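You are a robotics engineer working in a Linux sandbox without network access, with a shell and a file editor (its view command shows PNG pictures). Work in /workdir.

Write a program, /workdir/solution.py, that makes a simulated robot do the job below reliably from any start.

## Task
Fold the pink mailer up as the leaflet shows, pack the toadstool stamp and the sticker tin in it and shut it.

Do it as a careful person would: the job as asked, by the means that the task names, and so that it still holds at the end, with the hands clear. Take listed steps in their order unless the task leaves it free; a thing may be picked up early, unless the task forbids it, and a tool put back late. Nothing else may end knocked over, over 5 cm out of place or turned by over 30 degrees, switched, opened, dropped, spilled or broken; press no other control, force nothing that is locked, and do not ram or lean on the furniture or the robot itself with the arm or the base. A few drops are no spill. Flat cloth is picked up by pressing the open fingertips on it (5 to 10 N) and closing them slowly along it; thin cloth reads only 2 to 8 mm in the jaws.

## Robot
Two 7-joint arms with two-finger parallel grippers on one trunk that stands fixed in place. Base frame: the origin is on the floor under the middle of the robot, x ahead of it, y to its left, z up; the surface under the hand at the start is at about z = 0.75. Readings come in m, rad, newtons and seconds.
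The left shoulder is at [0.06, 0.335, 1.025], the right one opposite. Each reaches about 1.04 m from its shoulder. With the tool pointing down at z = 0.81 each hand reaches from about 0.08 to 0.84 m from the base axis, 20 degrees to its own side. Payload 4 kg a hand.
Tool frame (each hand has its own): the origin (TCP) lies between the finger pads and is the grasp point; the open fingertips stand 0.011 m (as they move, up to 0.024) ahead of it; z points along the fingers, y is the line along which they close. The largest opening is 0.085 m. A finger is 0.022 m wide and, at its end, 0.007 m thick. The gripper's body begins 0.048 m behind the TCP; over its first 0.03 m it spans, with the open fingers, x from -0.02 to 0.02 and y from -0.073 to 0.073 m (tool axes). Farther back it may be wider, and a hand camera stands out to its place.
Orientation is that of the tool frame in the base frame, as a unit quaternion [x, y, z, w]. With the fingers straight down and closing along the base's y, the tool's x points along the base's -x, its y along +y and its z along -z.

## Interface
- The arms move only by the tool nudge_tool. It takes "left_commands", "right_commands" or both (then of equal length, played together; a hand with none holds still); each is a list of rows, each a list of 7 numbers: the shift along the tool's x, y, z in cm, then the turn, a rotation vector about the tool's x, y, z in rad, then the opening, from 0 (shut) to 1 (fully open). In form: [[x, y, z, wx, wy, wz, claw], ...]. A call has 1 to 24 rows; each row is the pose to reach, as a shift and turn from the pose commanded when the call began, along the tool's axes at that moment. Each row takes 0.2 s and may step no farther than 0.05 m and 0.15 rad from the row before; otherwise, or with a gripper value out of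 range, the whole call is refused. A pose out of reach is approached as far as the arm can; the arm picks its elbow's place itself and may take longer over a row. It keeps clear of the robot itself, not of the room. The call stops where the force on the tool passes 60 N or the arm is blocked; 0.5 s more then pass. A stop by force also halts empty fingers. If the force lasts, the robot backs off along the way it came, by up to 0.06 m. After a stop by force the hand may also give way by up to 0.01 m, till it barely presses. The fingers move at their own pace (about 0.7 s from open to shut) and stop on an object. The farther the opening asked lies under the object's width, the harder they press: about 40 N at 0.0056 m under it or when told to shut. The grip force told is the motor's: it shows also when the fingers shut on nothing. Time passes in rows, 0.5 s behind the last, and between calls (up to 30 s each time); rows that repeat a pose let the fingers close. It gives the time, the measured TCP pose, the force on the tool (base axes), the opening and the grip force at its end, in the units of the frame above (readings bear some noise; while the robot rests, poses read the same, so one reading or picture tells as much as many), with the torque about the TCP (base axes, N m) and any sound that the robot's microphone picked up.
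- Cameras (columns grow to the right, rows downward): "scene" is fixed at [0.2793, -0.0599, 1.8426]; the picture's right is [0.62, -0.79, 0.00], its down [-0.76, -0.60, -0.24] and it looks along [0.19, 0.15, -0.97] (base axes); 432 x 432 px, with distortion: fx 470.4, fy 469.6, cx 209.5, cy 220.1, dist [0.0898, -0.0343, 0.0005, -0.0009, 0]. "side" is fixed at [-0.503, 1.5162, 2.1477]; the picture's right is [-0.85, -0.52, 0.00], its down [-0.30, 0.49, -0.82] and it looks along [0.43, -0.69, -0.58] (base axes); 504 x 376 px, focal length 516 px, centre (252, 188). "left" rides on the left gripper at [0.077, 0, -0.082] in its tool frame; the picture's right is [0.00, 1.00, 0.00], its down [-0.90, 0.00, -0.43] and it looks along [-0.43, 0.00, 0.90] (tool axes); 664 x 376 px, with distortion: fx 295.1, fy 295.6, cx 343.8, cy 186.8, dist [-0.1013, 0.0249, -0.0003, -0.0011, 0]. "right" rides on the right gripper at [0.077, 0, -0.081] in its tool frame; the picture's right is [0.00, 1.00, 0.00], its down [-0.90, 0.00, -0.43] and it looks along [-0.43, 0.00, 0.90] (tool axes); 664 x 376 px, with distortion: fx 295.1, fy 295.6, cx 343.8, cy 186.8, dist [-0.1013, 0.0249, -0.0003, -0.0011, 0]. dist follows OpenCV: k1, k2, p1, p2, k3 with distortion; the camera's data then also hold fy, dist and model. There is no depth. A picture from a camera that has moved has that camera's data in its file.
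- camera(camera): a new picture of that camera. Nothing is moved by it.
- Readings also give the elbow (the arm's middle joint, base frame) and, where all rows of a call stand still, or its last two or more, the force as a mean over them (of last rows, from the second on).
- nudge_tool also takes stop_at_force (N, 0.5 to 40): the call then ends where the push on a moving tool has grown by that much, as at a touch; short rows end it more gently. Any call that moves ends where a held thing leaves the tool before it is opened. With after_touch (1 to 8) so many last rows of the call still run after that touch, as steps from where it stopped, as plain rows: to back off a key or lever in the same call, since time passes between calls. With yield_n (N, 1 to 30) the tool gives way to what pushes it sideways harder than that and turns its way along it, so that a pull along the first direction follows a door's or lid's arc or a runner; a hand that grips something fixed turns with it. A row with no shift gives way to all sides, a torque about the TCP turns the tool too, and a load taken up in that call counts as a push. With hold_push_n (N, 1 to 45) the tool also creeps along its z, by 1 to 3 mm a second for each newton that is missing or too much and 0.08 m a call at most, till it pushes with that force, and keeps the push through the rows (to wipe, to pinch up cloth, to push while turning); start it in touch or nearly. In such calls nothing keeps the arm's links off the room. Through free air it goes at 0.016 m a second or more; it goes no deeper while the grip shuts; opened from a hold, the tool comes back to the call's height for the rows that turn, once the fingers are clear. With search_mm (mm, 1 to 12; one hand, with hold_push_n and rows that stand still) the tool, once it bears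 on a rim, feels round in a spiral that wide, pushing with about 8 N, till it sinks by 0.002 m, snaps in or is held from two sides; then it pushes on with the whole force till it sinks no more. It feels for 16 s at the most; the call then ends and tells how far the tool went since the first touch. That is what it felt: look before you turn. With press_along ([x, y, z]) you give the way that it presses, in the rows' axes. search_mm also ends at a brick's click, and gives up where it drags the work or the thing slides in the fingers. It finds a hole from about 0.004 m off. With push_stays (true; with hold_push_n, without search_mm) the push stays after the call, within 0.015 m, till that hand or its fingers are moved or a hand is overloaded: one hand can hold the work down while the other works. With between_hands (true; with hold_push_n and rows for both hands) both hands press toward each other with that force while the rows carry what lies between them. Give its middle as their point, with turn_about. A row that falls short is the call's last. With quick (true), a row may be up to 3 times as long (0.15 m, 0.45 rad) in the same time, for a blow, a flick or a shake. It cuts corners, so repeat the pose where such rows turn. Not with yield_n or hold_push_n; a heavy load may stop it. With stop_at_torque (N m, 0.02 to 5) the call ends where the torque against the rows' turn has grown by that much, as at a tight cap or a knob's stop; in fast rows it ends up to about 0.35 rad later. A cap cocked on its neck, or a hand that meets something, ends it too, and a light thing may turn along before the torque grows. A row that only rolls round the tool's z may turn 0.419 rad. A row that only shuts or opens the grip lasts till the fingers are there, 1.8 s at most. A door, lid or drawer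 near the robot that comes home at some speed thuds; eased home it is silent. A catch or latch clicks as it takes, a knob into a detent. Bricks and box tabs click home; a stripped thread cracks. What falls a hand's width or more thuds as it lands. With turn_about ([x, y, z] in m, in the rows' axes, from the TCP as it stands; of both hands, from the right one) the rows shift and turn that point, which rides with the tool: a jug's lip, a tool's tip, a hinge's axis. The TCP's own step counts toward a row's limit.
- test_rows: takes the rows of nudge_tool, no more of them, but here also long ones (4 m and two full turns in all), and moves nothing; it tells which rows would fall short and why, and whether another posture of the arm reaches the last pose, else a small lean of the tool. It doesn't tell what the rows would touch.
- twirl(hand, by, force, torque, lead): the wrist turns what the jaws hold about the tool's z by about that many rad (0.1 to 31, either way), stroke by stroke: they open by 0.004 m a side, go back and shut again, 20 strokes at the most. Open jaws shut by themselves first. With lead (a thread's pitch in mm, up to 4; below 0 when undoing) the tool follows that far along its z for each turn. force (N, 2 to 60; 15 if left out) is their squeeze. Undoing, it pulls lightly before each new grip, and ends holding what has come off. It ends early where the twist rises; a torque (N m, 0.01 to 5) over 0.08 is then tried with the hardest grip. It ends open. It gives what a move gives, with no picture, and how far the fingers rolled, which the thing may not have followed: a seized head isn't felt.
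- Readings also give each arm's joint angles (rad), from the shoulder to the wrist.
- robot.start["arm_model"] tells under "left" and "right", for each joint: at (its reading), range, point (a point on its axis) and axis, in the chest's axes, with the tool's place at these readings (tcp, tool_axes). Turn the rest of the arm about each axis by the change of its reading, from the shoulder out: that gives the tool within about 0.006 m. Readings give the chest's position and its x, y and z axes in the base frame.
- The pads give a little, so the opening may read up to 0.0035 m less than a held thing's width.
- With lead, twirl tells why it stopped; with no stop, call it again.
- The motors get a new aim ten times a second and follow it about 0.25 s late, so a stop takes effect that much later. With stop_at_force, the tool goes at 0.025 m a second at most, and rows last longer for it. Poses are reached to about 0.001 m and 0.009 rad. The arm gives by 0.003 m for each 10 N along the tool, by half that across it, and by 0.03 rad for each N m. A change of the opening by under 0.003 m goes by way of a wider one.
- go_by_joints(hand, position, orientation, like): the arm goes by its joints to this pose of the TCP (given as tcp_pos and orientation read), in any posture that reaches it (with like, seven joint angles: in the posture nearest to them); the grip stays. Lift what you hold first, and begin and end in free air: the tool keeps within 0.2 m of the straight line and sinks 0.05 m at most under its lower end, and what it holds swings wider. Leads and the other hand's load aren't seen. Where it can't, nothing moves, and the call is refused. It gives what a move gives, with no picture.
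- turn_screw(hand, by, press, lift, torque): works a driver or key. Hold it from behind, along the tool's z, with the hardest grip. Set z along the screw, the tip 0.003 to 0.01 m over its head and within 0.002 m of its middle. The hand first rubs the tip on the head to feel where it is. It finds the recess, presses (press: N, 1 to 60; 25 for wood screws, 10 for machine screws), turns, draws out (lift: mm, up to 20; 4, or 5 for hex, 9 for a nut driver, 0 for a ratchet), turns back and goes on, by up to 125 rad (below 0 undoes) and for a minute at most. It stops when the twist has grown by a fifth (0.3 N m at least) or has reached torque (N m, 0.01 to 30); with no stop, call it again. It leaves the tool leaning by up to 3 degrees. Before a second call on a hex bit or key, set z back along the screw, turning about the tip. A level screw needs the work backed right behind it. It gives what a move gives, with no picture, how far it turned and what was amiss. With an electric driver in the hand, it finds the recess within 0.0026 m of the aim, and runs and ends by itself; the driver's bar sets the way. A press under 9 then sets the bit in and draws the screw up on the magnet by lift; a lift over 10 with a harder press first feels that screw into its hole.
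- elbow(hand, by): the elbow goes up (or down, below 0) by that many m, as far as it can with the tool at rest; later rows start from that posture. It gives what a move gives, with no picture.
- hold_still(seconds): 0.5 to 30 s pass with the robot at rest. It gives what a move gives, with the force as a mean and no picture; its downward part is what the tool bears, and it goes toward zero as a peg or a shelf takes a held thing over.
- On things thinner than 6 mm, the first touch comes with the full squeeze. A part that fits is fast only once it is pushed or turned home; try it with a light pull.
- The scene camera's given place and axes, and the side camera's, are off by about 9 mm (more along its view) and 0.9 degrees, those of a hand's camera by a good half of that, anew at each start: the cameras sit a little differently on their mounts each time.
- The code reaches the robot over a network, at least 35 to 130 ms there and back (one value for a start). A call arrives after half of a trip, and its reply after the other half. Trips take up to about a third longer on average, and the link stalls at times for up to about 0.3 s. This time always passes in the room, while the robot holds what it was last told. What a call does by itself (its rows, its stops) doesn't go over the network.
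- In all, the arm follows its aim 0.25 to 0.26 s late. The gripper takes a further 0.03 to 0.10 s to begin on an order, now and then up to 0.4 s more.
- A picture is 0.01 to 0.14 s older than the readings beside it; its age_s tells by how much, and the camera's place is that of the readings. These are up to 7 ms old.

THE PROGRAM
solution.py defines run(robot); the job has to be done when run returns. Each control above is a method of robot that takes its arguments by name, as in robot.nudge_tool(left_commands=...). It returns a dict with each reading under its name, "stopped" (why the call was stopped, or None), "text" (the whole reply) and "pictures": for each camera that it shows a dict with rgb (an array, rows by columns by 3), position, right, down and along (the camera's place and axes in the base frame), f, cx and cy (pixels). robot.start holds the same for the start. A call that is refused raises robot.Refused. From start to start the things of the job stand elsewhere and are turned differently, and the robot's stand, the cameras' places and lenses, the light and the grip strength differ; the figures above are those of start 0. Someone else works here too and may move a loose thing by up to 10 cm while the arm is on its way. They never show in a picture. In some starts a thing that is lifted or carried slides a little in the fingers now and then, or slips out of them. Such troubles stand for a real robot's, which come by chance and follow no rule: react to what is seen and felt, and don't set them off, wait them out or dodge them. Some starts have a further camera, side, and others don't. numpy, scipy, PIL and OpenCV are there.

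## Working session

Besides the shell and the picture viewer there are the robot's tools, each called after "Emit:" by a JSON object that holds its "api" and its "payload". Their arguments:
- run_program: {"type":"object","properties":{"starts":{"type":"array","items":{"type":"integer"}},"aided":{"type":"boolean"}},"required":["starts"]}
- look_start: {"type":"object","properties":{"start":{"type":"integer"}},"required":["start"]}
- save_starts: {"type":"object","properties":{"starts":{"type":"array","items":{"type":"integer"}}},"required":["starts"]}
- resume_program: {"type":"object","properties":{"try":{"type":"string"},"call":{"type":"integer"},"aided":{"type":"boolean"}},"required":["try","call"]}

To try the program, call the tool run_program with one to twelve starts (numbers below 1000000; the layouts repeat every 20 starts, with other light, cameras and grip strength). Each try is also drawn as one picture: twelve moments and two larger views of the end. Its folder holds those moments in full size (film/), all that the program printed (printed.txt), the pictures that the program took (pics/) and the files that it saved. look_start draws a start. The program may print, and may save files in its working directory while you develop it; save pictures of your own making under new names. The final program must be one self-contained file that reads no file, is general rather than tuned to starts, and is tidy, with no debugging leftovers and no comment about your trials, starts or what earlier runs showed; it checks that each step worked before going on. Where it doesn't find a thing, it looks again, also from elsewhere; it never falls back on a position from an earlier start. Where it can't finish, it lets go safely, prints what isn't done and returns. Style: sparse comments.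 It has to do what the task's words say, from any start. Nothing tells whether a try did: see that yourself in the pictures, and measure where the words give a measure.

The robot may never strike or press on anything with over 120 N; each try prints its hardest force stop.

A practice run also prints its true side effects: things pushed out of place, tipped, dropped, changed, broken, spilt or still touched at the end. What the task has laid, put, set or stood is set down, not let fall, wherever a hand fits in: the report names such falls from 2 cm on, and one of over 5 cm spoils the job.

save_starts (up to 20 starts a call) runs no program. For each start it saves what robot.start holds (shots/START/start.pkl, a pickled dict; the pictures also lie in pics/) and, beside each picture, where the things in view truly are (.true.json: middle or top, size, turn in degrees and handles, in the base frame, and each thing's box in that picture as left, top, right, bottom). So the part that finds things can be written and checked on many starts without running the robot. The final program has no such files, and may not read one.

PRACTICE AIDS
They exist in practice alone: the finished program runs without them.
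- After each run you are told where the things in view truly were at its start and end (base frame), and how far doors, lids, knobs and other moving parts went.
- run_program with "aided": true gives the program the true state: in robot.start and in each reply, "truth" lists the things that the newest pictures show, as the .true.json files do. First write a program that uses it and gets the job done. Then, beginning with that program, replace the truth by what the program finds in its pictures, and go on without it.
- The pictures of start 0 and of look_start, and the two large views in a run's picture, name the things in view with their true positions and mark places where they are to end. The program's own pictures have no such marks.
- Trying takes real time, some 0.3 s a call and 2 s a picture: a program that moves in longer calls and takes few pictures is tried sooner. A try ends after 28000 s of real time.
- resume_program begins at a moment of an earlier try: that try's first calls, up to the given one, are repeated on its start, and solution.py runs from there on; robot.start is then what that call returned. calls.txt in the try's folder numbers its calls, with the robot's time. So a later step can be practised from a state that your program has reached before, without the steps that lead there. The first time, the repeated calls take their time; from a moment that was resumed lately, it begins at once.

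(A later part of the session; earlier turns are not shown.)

```bash
cd /workdir && cat mk.sh && wc -l core.py model.py things.py dbg.py eyes.py steps.py job.py dev.py && cat core.py
```

```text
#!/bin/bash
# usage: mk.sh [try@call ...]   (EXTRA=file appends a test driver)
cd /workdir
R="REPLAY = ["; for a in "$@"; do R="$R('${a%@*}', ${a#*@}), "; done; R="$R]"
( cat core.py model.py things.py dbg.py eyes.py steps.py job.py $EXTRA; echo; echo "$R"; cat dev.py ) > solution.py
python3 -m py_compile solution.py
  254 core.py
   55 model.py
   11 things.py
   35 dbg.py
  329 eyes.py
  450 steps.py
  227 job.py
   50 dev.py
 1411 total
import re
from contextlib import suppress

import numpy as np
import cv2
from scipy.spatial.transform import Rotation

RIGHT, LEFT = 1, -1
NAME = {RIGHT: 'right', LEFT: 'left'}
FULL_OPENING = 85.4
TABLE = 0.75


class Failed(Exception):
    pass


def vec(*a):
    return np.array(a, float)


def rot(axis, degrees):
    axis = np.asarray(axis, float)
    return Rotation.from_rotvec(axis / np.linalg.norm(axis) * np.radians(degrees)).as_matrix()


def cs(degrees):
    return np.cos(np.radians(degrees)), np.sin(np.radians(degrees))


U, V, W = np.eye(3)


def tip_length(opening):
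    """How far the fingertips stand ahead of the TCP (mm)."""
    return np.sqrt(57.5 ** 2 - (37 - (FULL_OPENING - opening) / 2) ** 2) - 33


def attitude(out=0.0, back=0.0, azimuth=90.0):
    """Axes of a right hand leaning to +u and +v, its camera turned from +v toward -u."""
    lean = Rotation.from_rotvec(np.radians([-back, out, 0])).as_matrix()
    return lean @ rot(W, azimuth) @ np.array([V, U, -W]).T


def attitude_angles(R):
    axis = np.cross(W, -R[:, 2])
    size = np.linalg.norm(axis)
    lean = axis * np.arctan2(size, -R[2, 2]) / max(size, 1e-12)
    x = Rotation.from_rotvec(-lean).apply(R[:, 0].copy())
    azimuth = (np.degrees(np.arctan2(-x[0], x[1])) + 120) % 360 - 120
    return vec(np.degrees(lean[1]), -np.degrees(lean[0]), azimuth)


class Pose:
    """Middle of the fingertips, tool axes and opening of a hand (mm; a left hand is mirrored)."""

    def __init__(self, at, R, opening=0.0, point=(0, 0, 0)):
        self.R = R if np.ndim(R) == 2 else attitude(*R)
        self.tip = np.asarray(at, float) - self.R @ np.asarray(point, float)
        self.opening = opening

    def moved(self, u=0.0, v=0.0, w=0.0, along=0.0, opening=None):
        return Pose(self.tip + vec(u, v, w) + along * self.R[:, 2], self.R,
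                    self.opening if opening is None else opening)

    def lowest(self):
        return self.tip[2] - 11 * abs(self.R[2, 0]) - (self.opening / 2 + 7) * abs(self.R[2, 1])

    def at_height(self, w):
        return self.moved(w=w - self.lowest())


class Frame:
    """A place on the table: u to the right, v ahead (the mailer's lid side), w up, in mm."""

    def __init__(self, x, y, turn=0.0):
        self.origin = vec(x, y, TABLE)
        self.turn = turn
        self.R = rot(W, turn - 90)

    def to_world(self, p):
        return self.origin + np.asarray(p, float) @ self.R.T / 1000

    def to_local(self, p):
        return (np.asarray(p, float) - self.origin) @ self.R * 1000


class Linkage:
    """Predicts where an arm will put its elbow."""

    def __init__(self, model, chest):
        self.zero = vec(*model['at'])
        self.points = np.array(model['point']) + chest
        self.axes = np.array(model['axis']) / np.linalg.norm(model['axis'], axis=1)[:, None]
        self.tool = vec(*model['tcp']) + chest, np.array(model['tool_axes']).T

    def forward(self, joints):
        R, t, points, axes = np.eye(3), np.zeros(3), [], []
        for p, a, r in zip(self.points, self.axes,
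                           Rotation.from_rotvec(self.axes * (joints - self.zero)[:, None]).as_matrix()):
            points.append(R @ p + t)
            axes.append(R @ a)
            R, t = R @ r, t + R @ (p - r @ p)
        return R @ self.tool[0] + t, R @ self.tool[1], np.array(points), np.array(axes)

    def elbows(self, joints, rows):
        for p, R, _ in rows:
            for _ in range(3):
                t, now, points, axes = self.forward(joints)
                J = np.vstack([np.cross(axes, t - points).T, axes.T])
                error = np.r_[p - t, Rotation.from_matrix(R @ now.T).as_rotvec()]
                joints = joints + J.T @ np.linalg.solve(J @ J.T + 1e-5 * np.eye(6), error)
            yield points[3]


class Arms:
    ELBOW_ROOM = {RIGHT: 0.43, LEFT: 0.58}
    POSTURE = [-0.3, 0.65, -0.6, 1.2, 0.05, 1.5, 2.55]

    def __init__(self, robot, frame, watch):
        self.robot = robot
        self.frame = frame
        self.watch = watch
        self.reading = robot.start
        self.sounds = ''
        self.pushing = set()
        chest = vec(*robot.start['chest position'])
        self.linkage = {s: Linkage(robot.start['arm_model'][NAME[s]], chest) for s in NAME}
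        self.aim = {s: self.tcp(s) for s in NAME}
        self.opening = {s: min(self.width(s), FULL_OPENING) for s in NAME}

    def tcp(self, s):
        return (vec(*self.reading[NAME[s] + '_tcp_pos']),
                Rotation.from_quat(self.reading[NAME[s] + '_orientation']).as_matrix())

    def joints(self, s):
        return vec(*self.reading[NAME[s] + '_joint angles'])

    def width(self, s):
        return self.reading[NAME[s] + '_grip_width'] * 1000

    def force(self, s):
        f = self.reading.get(NAME[s] + '_mean force', self.reading[NAME[s] + '_force'])
        return vec(*f) @ self.frame.R * vec(s, 1, 1)

    def to_pose(self, s, p, R, opening):
        tip = self.frame.to_local(p + R[:, 2] * tip_length(opening) / 1000) * vec(s, 1, 1)
        return Pose(tip, np.diag([s, 1, 1]) @ self.frame.R.T @ R @ np.diag([1, s, 1]), opening)

    def from_pose(self, s, pose):
        R = self.frame.R @ np.diag([s, 1, 1]) @ pose.R @ np.diag([1, s, 1])
        tip = self.frame.to_world(pose.tip * vec(s, 1, 1))
        return tip - R[:, 2] * tip_length(pose.opening) / 1000, R, pose.opening

    def aimed(self, s):
        return self.to_pose(s, *self.aim[s], self.opening[s])

    def measured(self, s):
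        return self.to_pose(s, *self.tcp(s), min(self.width(s), FULL_OPENING))

    def track(self, s, poses, step, turn):
        """Rows of at most `step` mm and `turn` degrees through the poses."""
        def angles(pose):
            return attitude_angles(rot(W, s * self.frame.turn) @ pose.R)

        rows, a = [], self.aimed(s)
        for b in poses:
            ea, eb = angles(a), angles(b)
            n = max(1, int(np.ceil(max(np.linalg.norm(b.tip - a.tip) / step,
                                       np.linalg.norm(eb - ea) / turn) - 1e-6)))
            for t in np.arange(1, n + 1) / n:
                R = rot(W, -s * self.frame.turn) @ attitude(*(ea + t * (eb - ea)))
                between = Pose(a.tip + t * (b.tip - a.tip), R, a.opening + t * (b.opening - a.opening))
                rows.append(self.from_pose(s, between))
            a = b
        return rows

    def commands(self, s, rows):
        p0, R0 = self.aim[s]
        return [[*map(float, (p - p0) @ R0 * 100), *map(float, Rotation.from_matrix(R0.T @ R).as_rotvec()),
                 float(np.clip(opening / FULL_OPENING, 0, 1))] for p, R, opening in rows]

    def rows_with_room(self, s, rows):
        """How many rows can run before the elbow swings out toward the furniture."""
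        elbows = self.linkage[s].elbows(self.joints(s), rows)
        limit = max(self.ELBOW_ROOM[s], -s * self.reading[NAME[s] + '_elbow'][1] + 0.005)
        return next((i for i, elbow in enumerate(elbows) if -s * elbow[1] > limit), len(rows))

    def straighten(self, s):
        """Brings the arm back to its usual posture and its aim where it has drifted from them."""
        if np.abs(self.joints(s) - self.POSTURE)[[0, 2, 4]].max() > 0.25 or s in self.pushing:
            self.pushing.discard(s)
            p, R = self.aim[s]
            self.reading = self.robot.go_by_joints(hand=NAME[s], position=p.tolist(), like=self.POSTURE,
                                                   orientation=Rotation.from_matrix(R).as_quat().tolist())
            note(self)

    def play(self, tracks, rest=0, carrying=False, **options):
        n = max(map(len, tracks.values())) + rest
        tracks = {s: t + t[-1:] * (n - len(t)) for s, t in tracks.items()}
        while n:
            m = min(n, 24)
            for s, t in tracks.items():
                for _ in range(3):
                    if self.rows_with_room(s, t[:m]) < min(m, 3) and self.joints(s)[5] > 0.35:
                        self.reading = self.robot.elbow(hand=NAME[s], by=0.02)
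                m = max(1, self.rows_with_room(s, t[:m]))
            self.reading = self.robot.nudge_tool(**{NAME[s] + '_commands': self.commands(s, t[:m])
                                                    for s, t in tracks.items()}, **options)
            self.sounds += str(self.reading.get('heard', ''))
            note(self)
            stopped = self.reading['stopped']
            if stopped:
                for s in {*tracks, *(set(NAME) - self.pushing)}:
                    tracks.setdefault(s, [(*self.aim[s], self.opening[s])] * n)
                    self.aim[s] = self.tcp(s)
                if carrying or 'left the tool' not in stopped:
                    raise Failed(stopped)
                m = max(0, int(re.search(r'row (\d+)', stopped).group(1)) - 2)
            elif any('out of reach' in key for key in self.reading):
                self.aim = {s: self.tcp(s) for s in NAME}
                raise Failed('a pose was out of reach')
            else:
                for s, t in tracks.items():
                    self.aim[s], self.opening[s] = t[m - 1][:2], t[m - 1][2]
            n -= m
            tracks = {s: t[m:] for s, t in tracks.items()}

    def keep_pushing(self, s, force):
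        self.move(s, self.aimed(s), rest=2, hold_push_n=force, push_stays=True)
        self.pushing.add(s)

    def move(self, s, *poses, **options):
        self.move_both({s: poses}, **options)

    def move_both(self, paths, step=30.0, turn=7.0, **options):
        self.play({s: self.track(s, poses, step, turn) for s, poses in paths.items()}, **options)

    def approach(self, poses, distance=100.0):
        """Comes down on the mailer, and looks on the way that it is still in its place."""
        for along, step in ((-distance, 30), (0, 11)):
            self.move_both({s: [pose.moved(along=along)] for s, pose in poses.items()}, step=step)
            self.watch()

    def carry(self, poses, goal):
        """Keeps the hands' poses while the frame slides to the goal."""
        start, tracks = self.frame, {s: [] for s in poses}
        n = int(np.linalg.norm(goal.origin - start.origin) * 70 + abs(goal.turn - start.turn) / 7) + 1
        for t in np.arange(1, n + 1) / n:
            self.frame = Frame(*(start.origin + t * (goal.origin - start.origin))[:2],
                               start.turn + t * (goal.turn - start.turn))
            for s, pose in poses.items():
                tracks[s].append(self.from_pose(s, pose))
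        self.play(tracks, rest=2)
```

```bash
cd /workdir && cat steps.py
```

```text
LOOKING = Pose((235, 10, 245), (17, 12, 162))


def stand_by(arms, x, y):
    """Both hands go up beside the place, from where their cameras see it."""
    arms.frame = Frame(np.clip(x, 0.42, 0.54), np.clip(y, -0.02, 0.08))
    arms.move_both({s: [arms.aimed(s).moved(w=max(0, 170 - arms.aimed(s).tip[2]) / 2), LOOKING] for s in NAME},
                   step=42, turn=8)
    for s in NAME:
        arms.straighten(s)


def withdraw(arms):
    """Sets down what the fingers hold, loosens them and draws them straight back."""
    paths = {}
    for s in NAME:
        if arms.width(s) > max(arms.opening[s] + 5, 34) and arms.opening[s] > 25:
            with suppress(Failed):
                arms.move(s, arms.aimed(s).at_height(3), stop_at_force=6)
        pose = arms.measured(s)
        if pose.tip[2] < 225:
            pose = pose.moved(along=-2, opening=min(pose.opening + 14, FULL_OPENING))
            paths[s] = [pose] * 4 + [pose.moved(along=-np.clip(150 - pose.tip[2], 60, 110))]
    if paths:
        arms.move_both(paths, step=15)


def slide_flat(arms, goal):
    """Squeezes the flat blank between two fingertips on opposite edges and slides it."""
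    def fingers(edges, off, w=-0.5):
        return {s: Pose(at + outward * (11 + off) + w * W, (0, 0, azimuth))
                for s, (at, outward, azimuth) in edges.items()}

    def stretch(edges):
        return max(np.linalg.norm(arms.from_pose(s, pose)[0] - arms.linkage[s].points[1])
                   for s, pose in fingers(edges, 12).items())

    lid_side = RIGHT if goal.turn < 0 else LEFT
    across = {s: (vec(134.5, 79, 0), U, 90) for s in NAME}
    lengthwise = {lid_side: (vec(15, TUCK_END, 0), V, 180), -lid_side: (vec(25, -LID_HINGE, 0), -V, 0)}
    edges = lengthwise if abs(arms.frame.turn) > 50 else min(across, lengthwise, key=stretch)
    arms.approach(fingers(edges, 12, 12), 50)
    squeeze = fingers(edges, -3.5)
    arms.move_both({s: [fingers(edges, 12)[s], squeeze[s]] for s in NAME}, step=4, rest=2); rep(arms, 1, 'squeeze'); rep(arms, -1, 'squeeze')
    arms.carry(squeeze, goal); rep(arms, 1, 'slid')
    arms.move_both({s: [fingers(edges, 4)[s], fingers(edges, 10)[s], fingers(edges, 10, 50)[s]] for s in NAME})


def slide_standing(arms, s, goal, angle):
    """Slides the mailer by its upright lid."""
    at = BACK_FLAP.point(angle, BACK_FLAP.length - 25)
    grip = Pose(at + vec(25, 0, -3), rot(U, angle - 90) @ attitude(8, 0, 90), FULL_OPENING)
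    arms.approach({s: grip}, 70)
    grip = grip.moved(opening=0)
    arms.move(s, grip, rest=4); rep(arms, s, f'grip {arms.width(s):.1f}')
    arms.carry({s: grip}, goal); rep(arms, s, 'slid')
    arms.move(s, grip.moved(opening=60), rest=3)
    arms.move(s, grip.moved(along=-60, opening=60))


def press(arms, s, pose, force):
    """Presses straight down from a pose that just touches."""
    arms.approach({s: pose.moved(along=-15)}, 95)
    pose = pose.moved(*pose.R[:2, 2] * -force / 4, -1.5 - force / 3)
    arms.move(s, pose, step=5, rest=3)
    for _ in range(3):
        error = arms.force(s) - force * W
        if np.linalg.norm(error[:2]) < 0.1 * force + 0.5 and abs(error[2]) < 0.2 * force:
            break
        pose = pose.moved(*np.clip(error * vec(0.5, 0.5, 0.33), -5, 5))
        arms.move(s, pose, rest=3)
    rep(arms, s, 'held')


def hold(arms, s, u, v, lean, force):
    press(arms, s, Pose((u, v, 0), lean).at_height(CARD), force)


def let_go(arms, s, distance=100.0):
    pose = arms.measured(s)
    pose = Pose(pose.tip + 5 * W, arms.aimed(s).R, arms.opening[s])
    arms.move(s, pose, pose.moved(along=-distance))


def unpinch(arms, s, opening):
    pose = arms.aimed(s).moved(opening=opening)
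    arms.move(s, pose, rest=3)
    arms.move(s, pose.moved(along=-110))


class Flap:
    """Hand poses at a flap that turns up about a crease of the base."""
    GAP = 51.0

    def __init__(self, outward, crease, length, azimuth, lean, push):
        self.n, self.e = outward, np.cross(W, outward)
        self.crease, self.length, self.lean, self.push = crease, length, lean, push
        self.upright = attitude(0, 0, azimuth)

    def point(self, angle, radius, outside=0.0):
        c, s = cs(angle)
        return self.n * (self.crease + radius * c + outside * s) + W * (CARD / 2 + radius * s - outside * c)

    def pose(self, at, lean, margin=0.0, gap=GAP, yaw=0.0, roll=0.0, finger=0):
        """The fingers' side touches `at`, `margin` above their tips."""
        R = rot(self.e, lean) @ rot(W, yaw) @ rot(self.n, roll) @ self.upright
        aside = finger * (gap / 2 + 7) * self.e
        return Pose(at + aside, R, gap, self.upright.T @ (aside - 11 * self.n + margin * W))

    def at_edge(self, radius, yaw, roll):
        return self.pose(self.point(0, radius), 0, yaw=yaw, roll=roll, finger=np.sign(yaw)).at_height(-0.8)

    def sweep(self, way, gap=GAP):
        """Poses along (angle, radius, lean) marks; the fingers push the edge first, later the face."""
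        way = np.array(way, float)
        poses = []
        for angle in np.linspace(way[0, 0], way[-1, 0], int(abs(way[-1, 0] - way[0, 0]) / 6) + 2):
            radius, lean = (np.interp(angle, way[:, 0], way[:, i]) for i in (1, 2))
            if angle + lean < 90:
                poses.append(self.pose(self.point(angle, self.length, CARD / 2), lean, self.length - radius, gap))
            else:
                poses.append(self.pose(self.point(angle, radius, CARD / 2), lean, 0, gap))
        return poses


BACK_FLAP = Flap(V, HALF_DEPTH, TUCK_END - HALF_DEPTH, 180, 35, 4.0)
FRONT_FLAP = Flap(-V, HALF_DEPTH, WALL, 180, 32, 8.0)
SIDE_FLAP = Flap(U, HALF_WIDTH, INNER_END - HALF_WIDTH, 90, 35, 4.0)


def raise_flap(arms, s, flap, upright):
    """One fingertip raises the flat flap's edge by friction, then the other gets under it and stands it up."""
    length = flap.length
    start = flap.at_edge(length + 7, 4, 0)
    arms.move(s, start.moved(w=100), start.moved(w=15))
    arms.move(s, start, step=4, rest=2)
    radius = length - flap.push * 0.6
    for _ in range(4):
        arms.move(s, flap.at_edge(radius, 4, 0), step=3, rest=3); rep(arms, s, f'in {length - radius:.1f}')
        missing = flap.push - arms.force(s) @ flap.n
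        if abs(missing) < 0.2 * flap.push:
            break
        radius -= missing * 0.6
    give = (flap.push - missing) * 0.6
    arms.move(s, *[flap.at_edge(radius - roll / 15, 4, roll) for roll in np.linspace(1, 7.5, 7)],
              *[flap.at_edge(radius - 0.5, yaw, 7.5) for yaw in (2, 0, -2, -4)], rest=2); rep(arms, s, 'yaw')
    path = []
    for height in np.arange(9.5, 23, 1.5):
        level = min(1, (height - 8) / 6)
        lean = min(flap.lean, 2.6 * (height - 8))
        edge = flap.point(np.degrees(np.arcsin(height / length)), radius + give * lean / 70)
        path.append(flap.pose(edge, lean, 8, yaw=4 * (level - 1), roll=7.5 * (1 - level), finger=-1))
    arms.move(s, *path, rest=2); rep(arms, s, 'ramp')
    angles = np.linspace(np.degrees(np.arcsin(25 / length)), 45, int(length / 20) + 4)
    path = flap.sweep([(23, length - 18, flap.lean), (50, length - 20, flap.lean), (upright, length - 20, 25)])
    arms.move(s, *[flap.pose(flap.point(a, length - 2), flap.lean, 8 + a / 5) for a in angles], *path[5:], rest=2); rep(arms, s, 'up')
    arms.move(s, *path[::-1], path[0].moved(*flap.n * 10), path[0].moved(*flap.n * 10 + 50 * W))


def start_wall(arms, s, e):
    if e == BACK:
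        hold(arms, -s, 10, -20, (15, -20, 40), 25)
    else:
        hold(arms, -s, 18, -3, (33, 0, 90), 32)
    raise_flap(arms, s, BACK_FLAP if e == BACK else FRONT_FLAP, 95)
    let_go(arms, -s)


def overfold_wall(arms, s, e, rest):
    """Folds a wall far inward, so that it springs back to about upright."""
    flap = BACK_FLAP if e == BACK else FRONT_FLAP
    length = flap.length
    if e == BACK:
        hold(arms, -s, 134, -25, (40, 0, 60), 20)
        way = [(rest - 12, length - 22, 30), (100, length - 25, 25), (120, 150, 20), (132, 90, 15), (135, 47, 15)]
    else:
        hold(arms, -s, 112, 25, (40, 0, 95), 34)
        way = [(rest - 15, length - 18, 30), (80, length - 14, 25), (135, 47, 0)]
    path = [pose.moved(u=22 * e) for pose in flap.sweep(way, 0)]
    arms.move(s, path[0].moved(*flap.n * 8, along=-40), path[0].moved(*flap.n * 8))
    arms.move(s, *path, step=18, rest=2); rep(arms, s, '135')
    low = flap.pose(flap.point(146, 50, CARD / 2), 0, gap=0).moved(u=10 if e == BACK else -20)
    for depth in (12, 21, 27):
        arms.move(s, low.moved(w=-depth), step=3, rest=2); rep(arms, s, depth)
        if arms.force(s)[2] > 30:
            break
    back = [pose for pose in path[::-1] if pose.tip @ flap.n < flap.point(60, length) @ flap.n + 11]
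    arms.move(s, *back, back[-1].moved(w=80))
    let_go(arms, -s)


class Corner:
    """Poses of the shut fingers as they swing a flap about an upright crease."""

    def __init__(self, u, v, height, way):
        self.crease, self.height, self.way = vec(u, v, 0), height, np.array(way, float)

    def pose(self, angle, back_off=0.0):
        *lean, radius = (np.interp(angle, self.way[:, 0], column) for column in self.way.T[1:])
        R, (c, s), e = attitude(*lean), cs(angle), np.sign(self.crease[1])
        along, push = vec(c, -e * s, 0), vec(-s, -e * c, 0)
        reach = 11 * abs(R[:, 0] @ push) + 7 * abs(R[:, 1] @ push) + CARD / 2 + back_off
        return Pose(self.crease + radius * along - reach * push, R).at_height(self.height)


# Each mark: the flap's angle, the hand's lean outward and backward, its camera's azimuth, the radius.
EARS = {BACK: Corner(EAR_HINGE, HALF_DEPTH + 2.5, 6, [
            (0, 45, 5, 138, 40), (35, 40, -12, 132, 39), (70, 38, -13, 146, 39), (105, 28, -12, 160, 38),
            (145, 18, -17, 165, 36), (170, 14, -20, 165, 36)]),
        FRONT: Corner(EAR_HINGE, -HALF_DEPTH - 2.5, 6, [
            (0, 5, -18, 175, 39), (45, 18, -16, 175, 39), (90, 24, 0, 165, 39), (135, 12, 9, 155, 38),
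            (170, 4, 8, 170, 36)])}
WING = Corner(WING_HINGE, HALF_DEPTH + 5, 96, [
    (0, 35, 10, 140, 38), (45, 35, -4, 140, 38), (90, 30, -8, 160, 38), (135, 20, -16, 165, 38), (180, 14, -20, 165, 38)])


def swing(arms, s, corner, back_off=28.0):
    start = corner.pose(0, back_off)
    arms.move(s, start.moved(along=-80, w=40), start.moved(along=-25))
    arms.move(s, start, step=8)
    arms.move(s, *map(corner.pose, np.arange(0, corner.way[-1, 0] + 1, 10)), rest=2); rep(arms, s, 'swung')
    arms.move(s, *map(corner.pose, np.arange(160, 69, -15)), corner.pose(70).moved(along=-50, w=50)); rep(arms, s, 'off')


def fold_ears(arms, s, ends):
    hold(arms, -s, 150, -10, (20, 0, 90), 25)
    for e in ends:
        swing(arms, s, EARS[e])
    let_go(arms, -s)


def start_side(arms, s):
    hold(arms, -s, 15, 0, (22, -2, 90), 22)
    raise_flap(arms, s, SIDE_FLAP, 92)
    let_go(arms, -s, 150)


def hold_ear(arms, s, wall):
    """Pinches a back ear and presses it down, which holds the back wall upright."""
    grip = Pose((86, 26, 32), (0, -3, 180), 28)
    arms.approach({s: grip})
    grip = grip.moved(opening=0)
    arms.move(s, grip, rest=4); rep(arms, s, f'ear {arms.width(s):.1f}')
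    crease, turn = vec(0, HALF_DEPTH, CARD / 2), rot(U, np.clip(86 - wall, 0, 20))
    grip = Pose(crease + turn @ (grip.tip - crease), turn @ grip.R)
    arms.move(s, grip, turn=3, rest=2)
    for _ in range(2):
        grip = grip.moved(*np.clip((arms.force(s) - 12 * W) * vec(0.5, 0.5, 0.4), -5, 5))
        arms.move(s, grip, rest=3); rep(arms, s, 'pressed')


def hold_wall(arms, s, v=-20.0, lean=-10.0):
    """Pinches a finished side wall."""
    grip = Pose((85, v, 32), (0, lean, 180), 36)
    arms.approach({s: grip})
    arms.move(s, grip.moved(opening=0), rest=4)
    arms.move(s, grip.moved(w=-2.5, opening=0), rest=2); rep(arms, s, f'wall {arms.width(s):.1f}')


def right_front_wall(arms, s):
    poke = Pose((40, -60, 42), (0, 0, 150))
    arms.move(s, poke.moved(v=-30, w=70), poke.moved(v=-30))
    arms.move(s, poke, step=8, rest=2); rep(arms, s, 'poke')
    arms.move(s, poke.moved(v=-30), poke.moved(v=-30, w=100))


def roll_side(arms, s, rest):
    """One finger rolls the side over the ears, then the pinch sends its tabs home. Tells if they clicked."""
    def finger(u, w, edge=-7.0):
        return Pose(vec(u, -3, w) + rot(V, 10) @ U * (33 - edge), (10, -3, 180), 66)

    def rolled(angle):
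        (c, n), radius = cs(angle), np.interp(angle, (12, 36, 96, 132), (48, 38, 38, 48))
        return finger(85 - radius * n + 2 * c, 62 + radius * c + 2 * n, np.interp(angle, (70, 110), (-7, 0)))

    def pinch(u, opening, w=10):
        return Pose((u, -3, w), (0, -3, 180), opening)

    flap = SIDE_FLAP
    path = [finger(*(flap.point(a, flap.length, CARD / 2) - rot(V, 10) @ W * 16)[::2])
            for a in np.arange(min(rest, 80) - 14, 80, 7)]
    arms.move(s, path[0].moved(u=10, w=70), path[0].moved(u=10))
    arms.move(s, *path, *[finger(*flap.point(a, 108, CARD / 2)[::2]) for a in (84, 92)], rest=2); rep(arms, s, '92')
    arms.sounds = ''
    arms.move(s, *map(rolled, range(12, 97, 12)), rest=2); rep(arms, s, '96')
    arms.move(s, *map(rolled, range(108, 145, 12)), rest=2); rep(arms, s, '144')
    arms.move(s, pinch(80, 34, 22), step=3, rest=3); rep(arms, s, f'shut {arms.width(s):.1f}')
    arms.move(s, pinch(82, 26), step=3, rest=3); rep(arms, s, f'shut {arms.width(s):.1f}')
    for _ in range(4):
        for u, opening in ((84, 17), (85, 10), (85, 0)):
            arms.move(s, pinch(u, opening), step=3, rest=3); rep(arms, s, f'shut {arms.width(s):.1f}')
        if arms.width(s) < 12 and 'click' not in arms.sounds:
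            # A light pinch, stroked downward, draws the tabs into their slots.
            arms.move(s, *[pinch(85, 18)] * 3, pinch(85, 18, 20), rest=1)
            arms.move(s, pinch(85, 8, 20), rest=3); rep(arms, s, f'light {arms.width(s):.1f}')
            arms.move(s, pinch(85, 8, 9), step=3, rest=2); rep(arms, s, f'stroke {arms.width(s):.1f}')
        arms.move(s, pinch(83, 22), step=3, rest=3); rep(arms, s, 'open')
        if 'click' in arms.sounds:
            break
    arms.move(s, pinch(83, 22, 120)); rep(arms, s, 'up')
    return 'click' in arms.sounds


def above(arms, s, thing, swivel=0.0):
    """The open hand over a thing, ready to close across its width."""
    u, v, _ = arms.frame.to_local(thing.place.origin)
    azimuth = 120 if thing.round else (s * thing.place.turn + 25) % 180 - 25
    azimuth += swivel if azimuth < 65 else -swivel
    return Pose((s * u, v, 110), (0, 0, azimuth - s * arms.frame.turn), thing.width + 28)


def pick(arms, s, thing):
    grip = above(arms, s, thing).moved(w=-106)
    arms.move(s, grip.moved(w=106), grip.moved(w=24), step=15)
    arms.move(s, grip, stop_at_force=8)
    grip = grip.moved(opening=thing.width - 10)
    arms.move(s, grip, rest=4); rep(arms, s, f'picked {arms.width(s):.1f}')
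    if abs(arms.width(s) - thing.width) > 4:
        raise Failed(f'the {thing.name} is not in the fingers')
    arms.move(s, grip.moved(w=12), step=6, carrying=True)


def set_down(arms, s, thing, pose):
    arms.move(s, pose, step=3, rest=2, carrying=True); rep(arms, s, 'set')
    if abs(arms.width(s) - thing.width) > 4:
        raise Failed(f'the {thing.name} has slipped')
    arms.move(s, pose.moved(opening=thing.width + 7), rest=3)
    arms.move(s, pose.moved(w=30, opening=thing.width + 7))


def park(arms, s, thing, place):
    u, v, _ = arms.frame.to_local(place.origin)
    held = arms.aimed(s)
    pose = Pose((s * u, v, 3), held.R, held.opening)
    arms.move(s, pose.moved(w=13), step=20, carrying=True)
    set_down(arms, s, thing, pose)


def put_inside(arms, s, thing, u):
    """Carries the thing low to the mailer's side, then over the wall."""
    held = arms.aimed(s)
    down = Pose((s * u, 0, 3 + CARD), rot(U, 6) @ attitude(0, 0, 180), held.opening)
    beside = Pose((180, -2, 16), (0, 0, 180), held.opening)
    arms.move(s, beside, beside.moved(w=66), down.moved(w=76), down.moved(w=12), step=20, carrying=True)
    set_down(arms, s, thing, down)
    arms.move(s, arms.aimed(s).moved(w=70))


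def push_aside(arms, s, thing, goal):
    """Moves a thing in the mailer toward this hand's side of it."""
    u, v, _ = arms.frame.to_local(thing.place.origin)
    start, end = (Pose((at, np.clip(v, -12, 6), 8), (0, -6, 180)) for at in (s * u - 42, goal - thing.width / 2 - 7))
    arms.approach({s: start.moved(w=20)})
    arms.move(s, start, stop_at_force=8)
    arms.move(s, end, step=8, rest=1); rep(arms, s, 'pushed')
    arms.move(s, end.moved(u=-8), end.moved(u=-8, w=100))


def fold_wing(arms, s):
    hold_wall(arms, -s)
    swing(arms, s, WING, 24)
    unpinch(arms, -s, 36)


def crease_tuck(arms, s, rest):
    """Pinches the tuck flap and turns it about its crease."""
    def grip(angle, opening=0.0):
        crease, turn = BACK_FLAP.point(88 - angle / 20, TUCK_HINGE - HALF_DEPTH), rot(U, angle - 2)
        return Pose(crease + turn @ vec(12, 0, 22), turn @ attitude(36, 0, 90), opening)

    hold_wall(arms, -s)
    start = 6 * max(0, round(rest / 6))
    arms.move(s, grip(start, 50).moved(along=-80), grip(start, 50))
    arms.move(s, grip(start), rest=4); rep(arms, s, f'tuck {arms.width(s):.1f}')
    arms.move(s, *map(grip, range(start + 6, 85, 6)), rest=2); rep(arms, s, 84)
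    arms.move(s, *map(grip, range(78, 41, -6)), grip(42, 30), rest=3)
    arms.move(s, grip(42, 30).moved(along=-80))
    unpinch(arms, -s, 36)


LID, TUCK = TUCK_HINGE - LID_HINGE, TUCK_END - TUCK_HINGE
AJAR = 62


def on_lid(angle, radius):
    return vec(-15, HALF_DEPTH, WALL + CARD / 2) + rot(U, angle) @ vec(0, CARD / 2, radius)


def lid_hand(at, lean, gap):
    return Pose(at, rot(U, -lean) @ attitude(35, 0, 90), gap, (-11, 0, 0))


def on_tuck(lid, tuck, radius):
    return on_lid(lid, LID) + CARD / 2 * (rot(U, lid + tuck) - rot(U, lid)) @ V + radius * rot(U, lid + tuck) @ W


def astride(lid, tuck, lean, radius, slack):
    """One fingertip on the tuck's face, the other `slack` off the lid's; the hand leans back by `lean`."""
    out, across, at = rot(U, lid) @ V, rot(U, -lean) @ V, on_tuck(lid, tuck, radius)
    gap = (on_lid(lid, LID) - at) @ out / (across @ out) + slack
    return lid_hand(at + across * gap / 2, lean, gap)


def thirds(marks):
    return [a + t * (b - a) for a, b in zip(np.array(marks), np.array(marks[1:])) for t in (1 / 3, 2 / 3, 1)]


def steady(arms, s):
    """Presses on a side wall's top, clear of the lid's way."""
    press(arms, s, Pose((93, -8, WALL + 3.5), (14, 0, -90)), 30)
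    arms.keep_pushing(s, 32); rep(arms, s, 'stays')


def shut_lid(arms, s, lid):
    """Pinches the tuck flap inward, lowers it behind the front wall and presses the lid home."""
    steady(arms, -s)
    pressing = [lid_hand(on_lid(angle, 72) - rot(U, -lean) @ V * 40, lean, 80)
                for angle, lean in ((73, -28), (80, -20), (88, -12), (92.5, -10))]
    if lid < AJAR:
        bend = [(lid, 30, 15, 42, 24), (lid, 45, 15, 43, 20), (lid + 13, 70, 12, 42, 18), (lid + 15, 101, 10, 38, 12),
                (lid / 2 + 18, 106, 4, 35, 0)]
        lower = [bend[-1], (32, 109, -6, 34, 0), (48, 112, -16, 32.5, 0), (60, 113, -25, 31.5, 0), (72, 111, -30, 28, 0)]
        arms.move(s, astride(*bend[0]).moved(along=-70), astride(*bend[0]))
        arms.move(s, *[astride(*mark) for mark in thirds(bend)], rest=1); rep(arms, s, 'in')
        arms.move(s, *[astride(*mark).moved(opening=arms.opening[s]) for mark in thirds(lower)], rest=1); rep(arms, s, 'in')
    else:
        arms.move(s, pressing[0].moved(w=100), pressing[0].moved(w=30))
    arms.move(s, pressing[0], step=5, rest=2); rep(arms, s, 'let')
    arms.move(s, *pressing[1:], step=5, rest=2); rep(arms, s, 'home')
    loose = pressing[-1].moved(w=6)
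    arms.move(s, loose, loose.moved(v=44), step=8, rest=2); rep(arms, s, 'square')
    arms.move(s, loose.moved(v=-12, w=10), loose.moved(v=-30, w=105)); rep(arms, s, 'off')
    let_go(arms, -s)


def raise_lid(arms, s, lid, tuck):
    """Pushes a half-shut lid back up by the tuck flap's edge."""
    def finger(angle):
        bend = np.interp(angle, (lid - 40, lid), (tuck * 0.6, tuck))
        lean = np.clip(angle + bend - 10, 10, 40)
        return Pose(on_tuck(angle, bend, TUCK) + 15 * U, (10, -lean, 180), 0, (-11, 0, -18))

    steady(arms, -s)
    start = finger(lid).moved(v=-22, w=-8)
    arms.move(s, start.moved(along=-80), start)
    arms.move(s, *map(finger, np.arange(lid, -19, -6)), rest=2); rep(arms, s, 'raised')
    arms.move(s, *map(finger, (-5, 10)), finger(10).moved(v=-40, w=50)); rep(arms, s, 'off')
    let_go(arms, -s)
```

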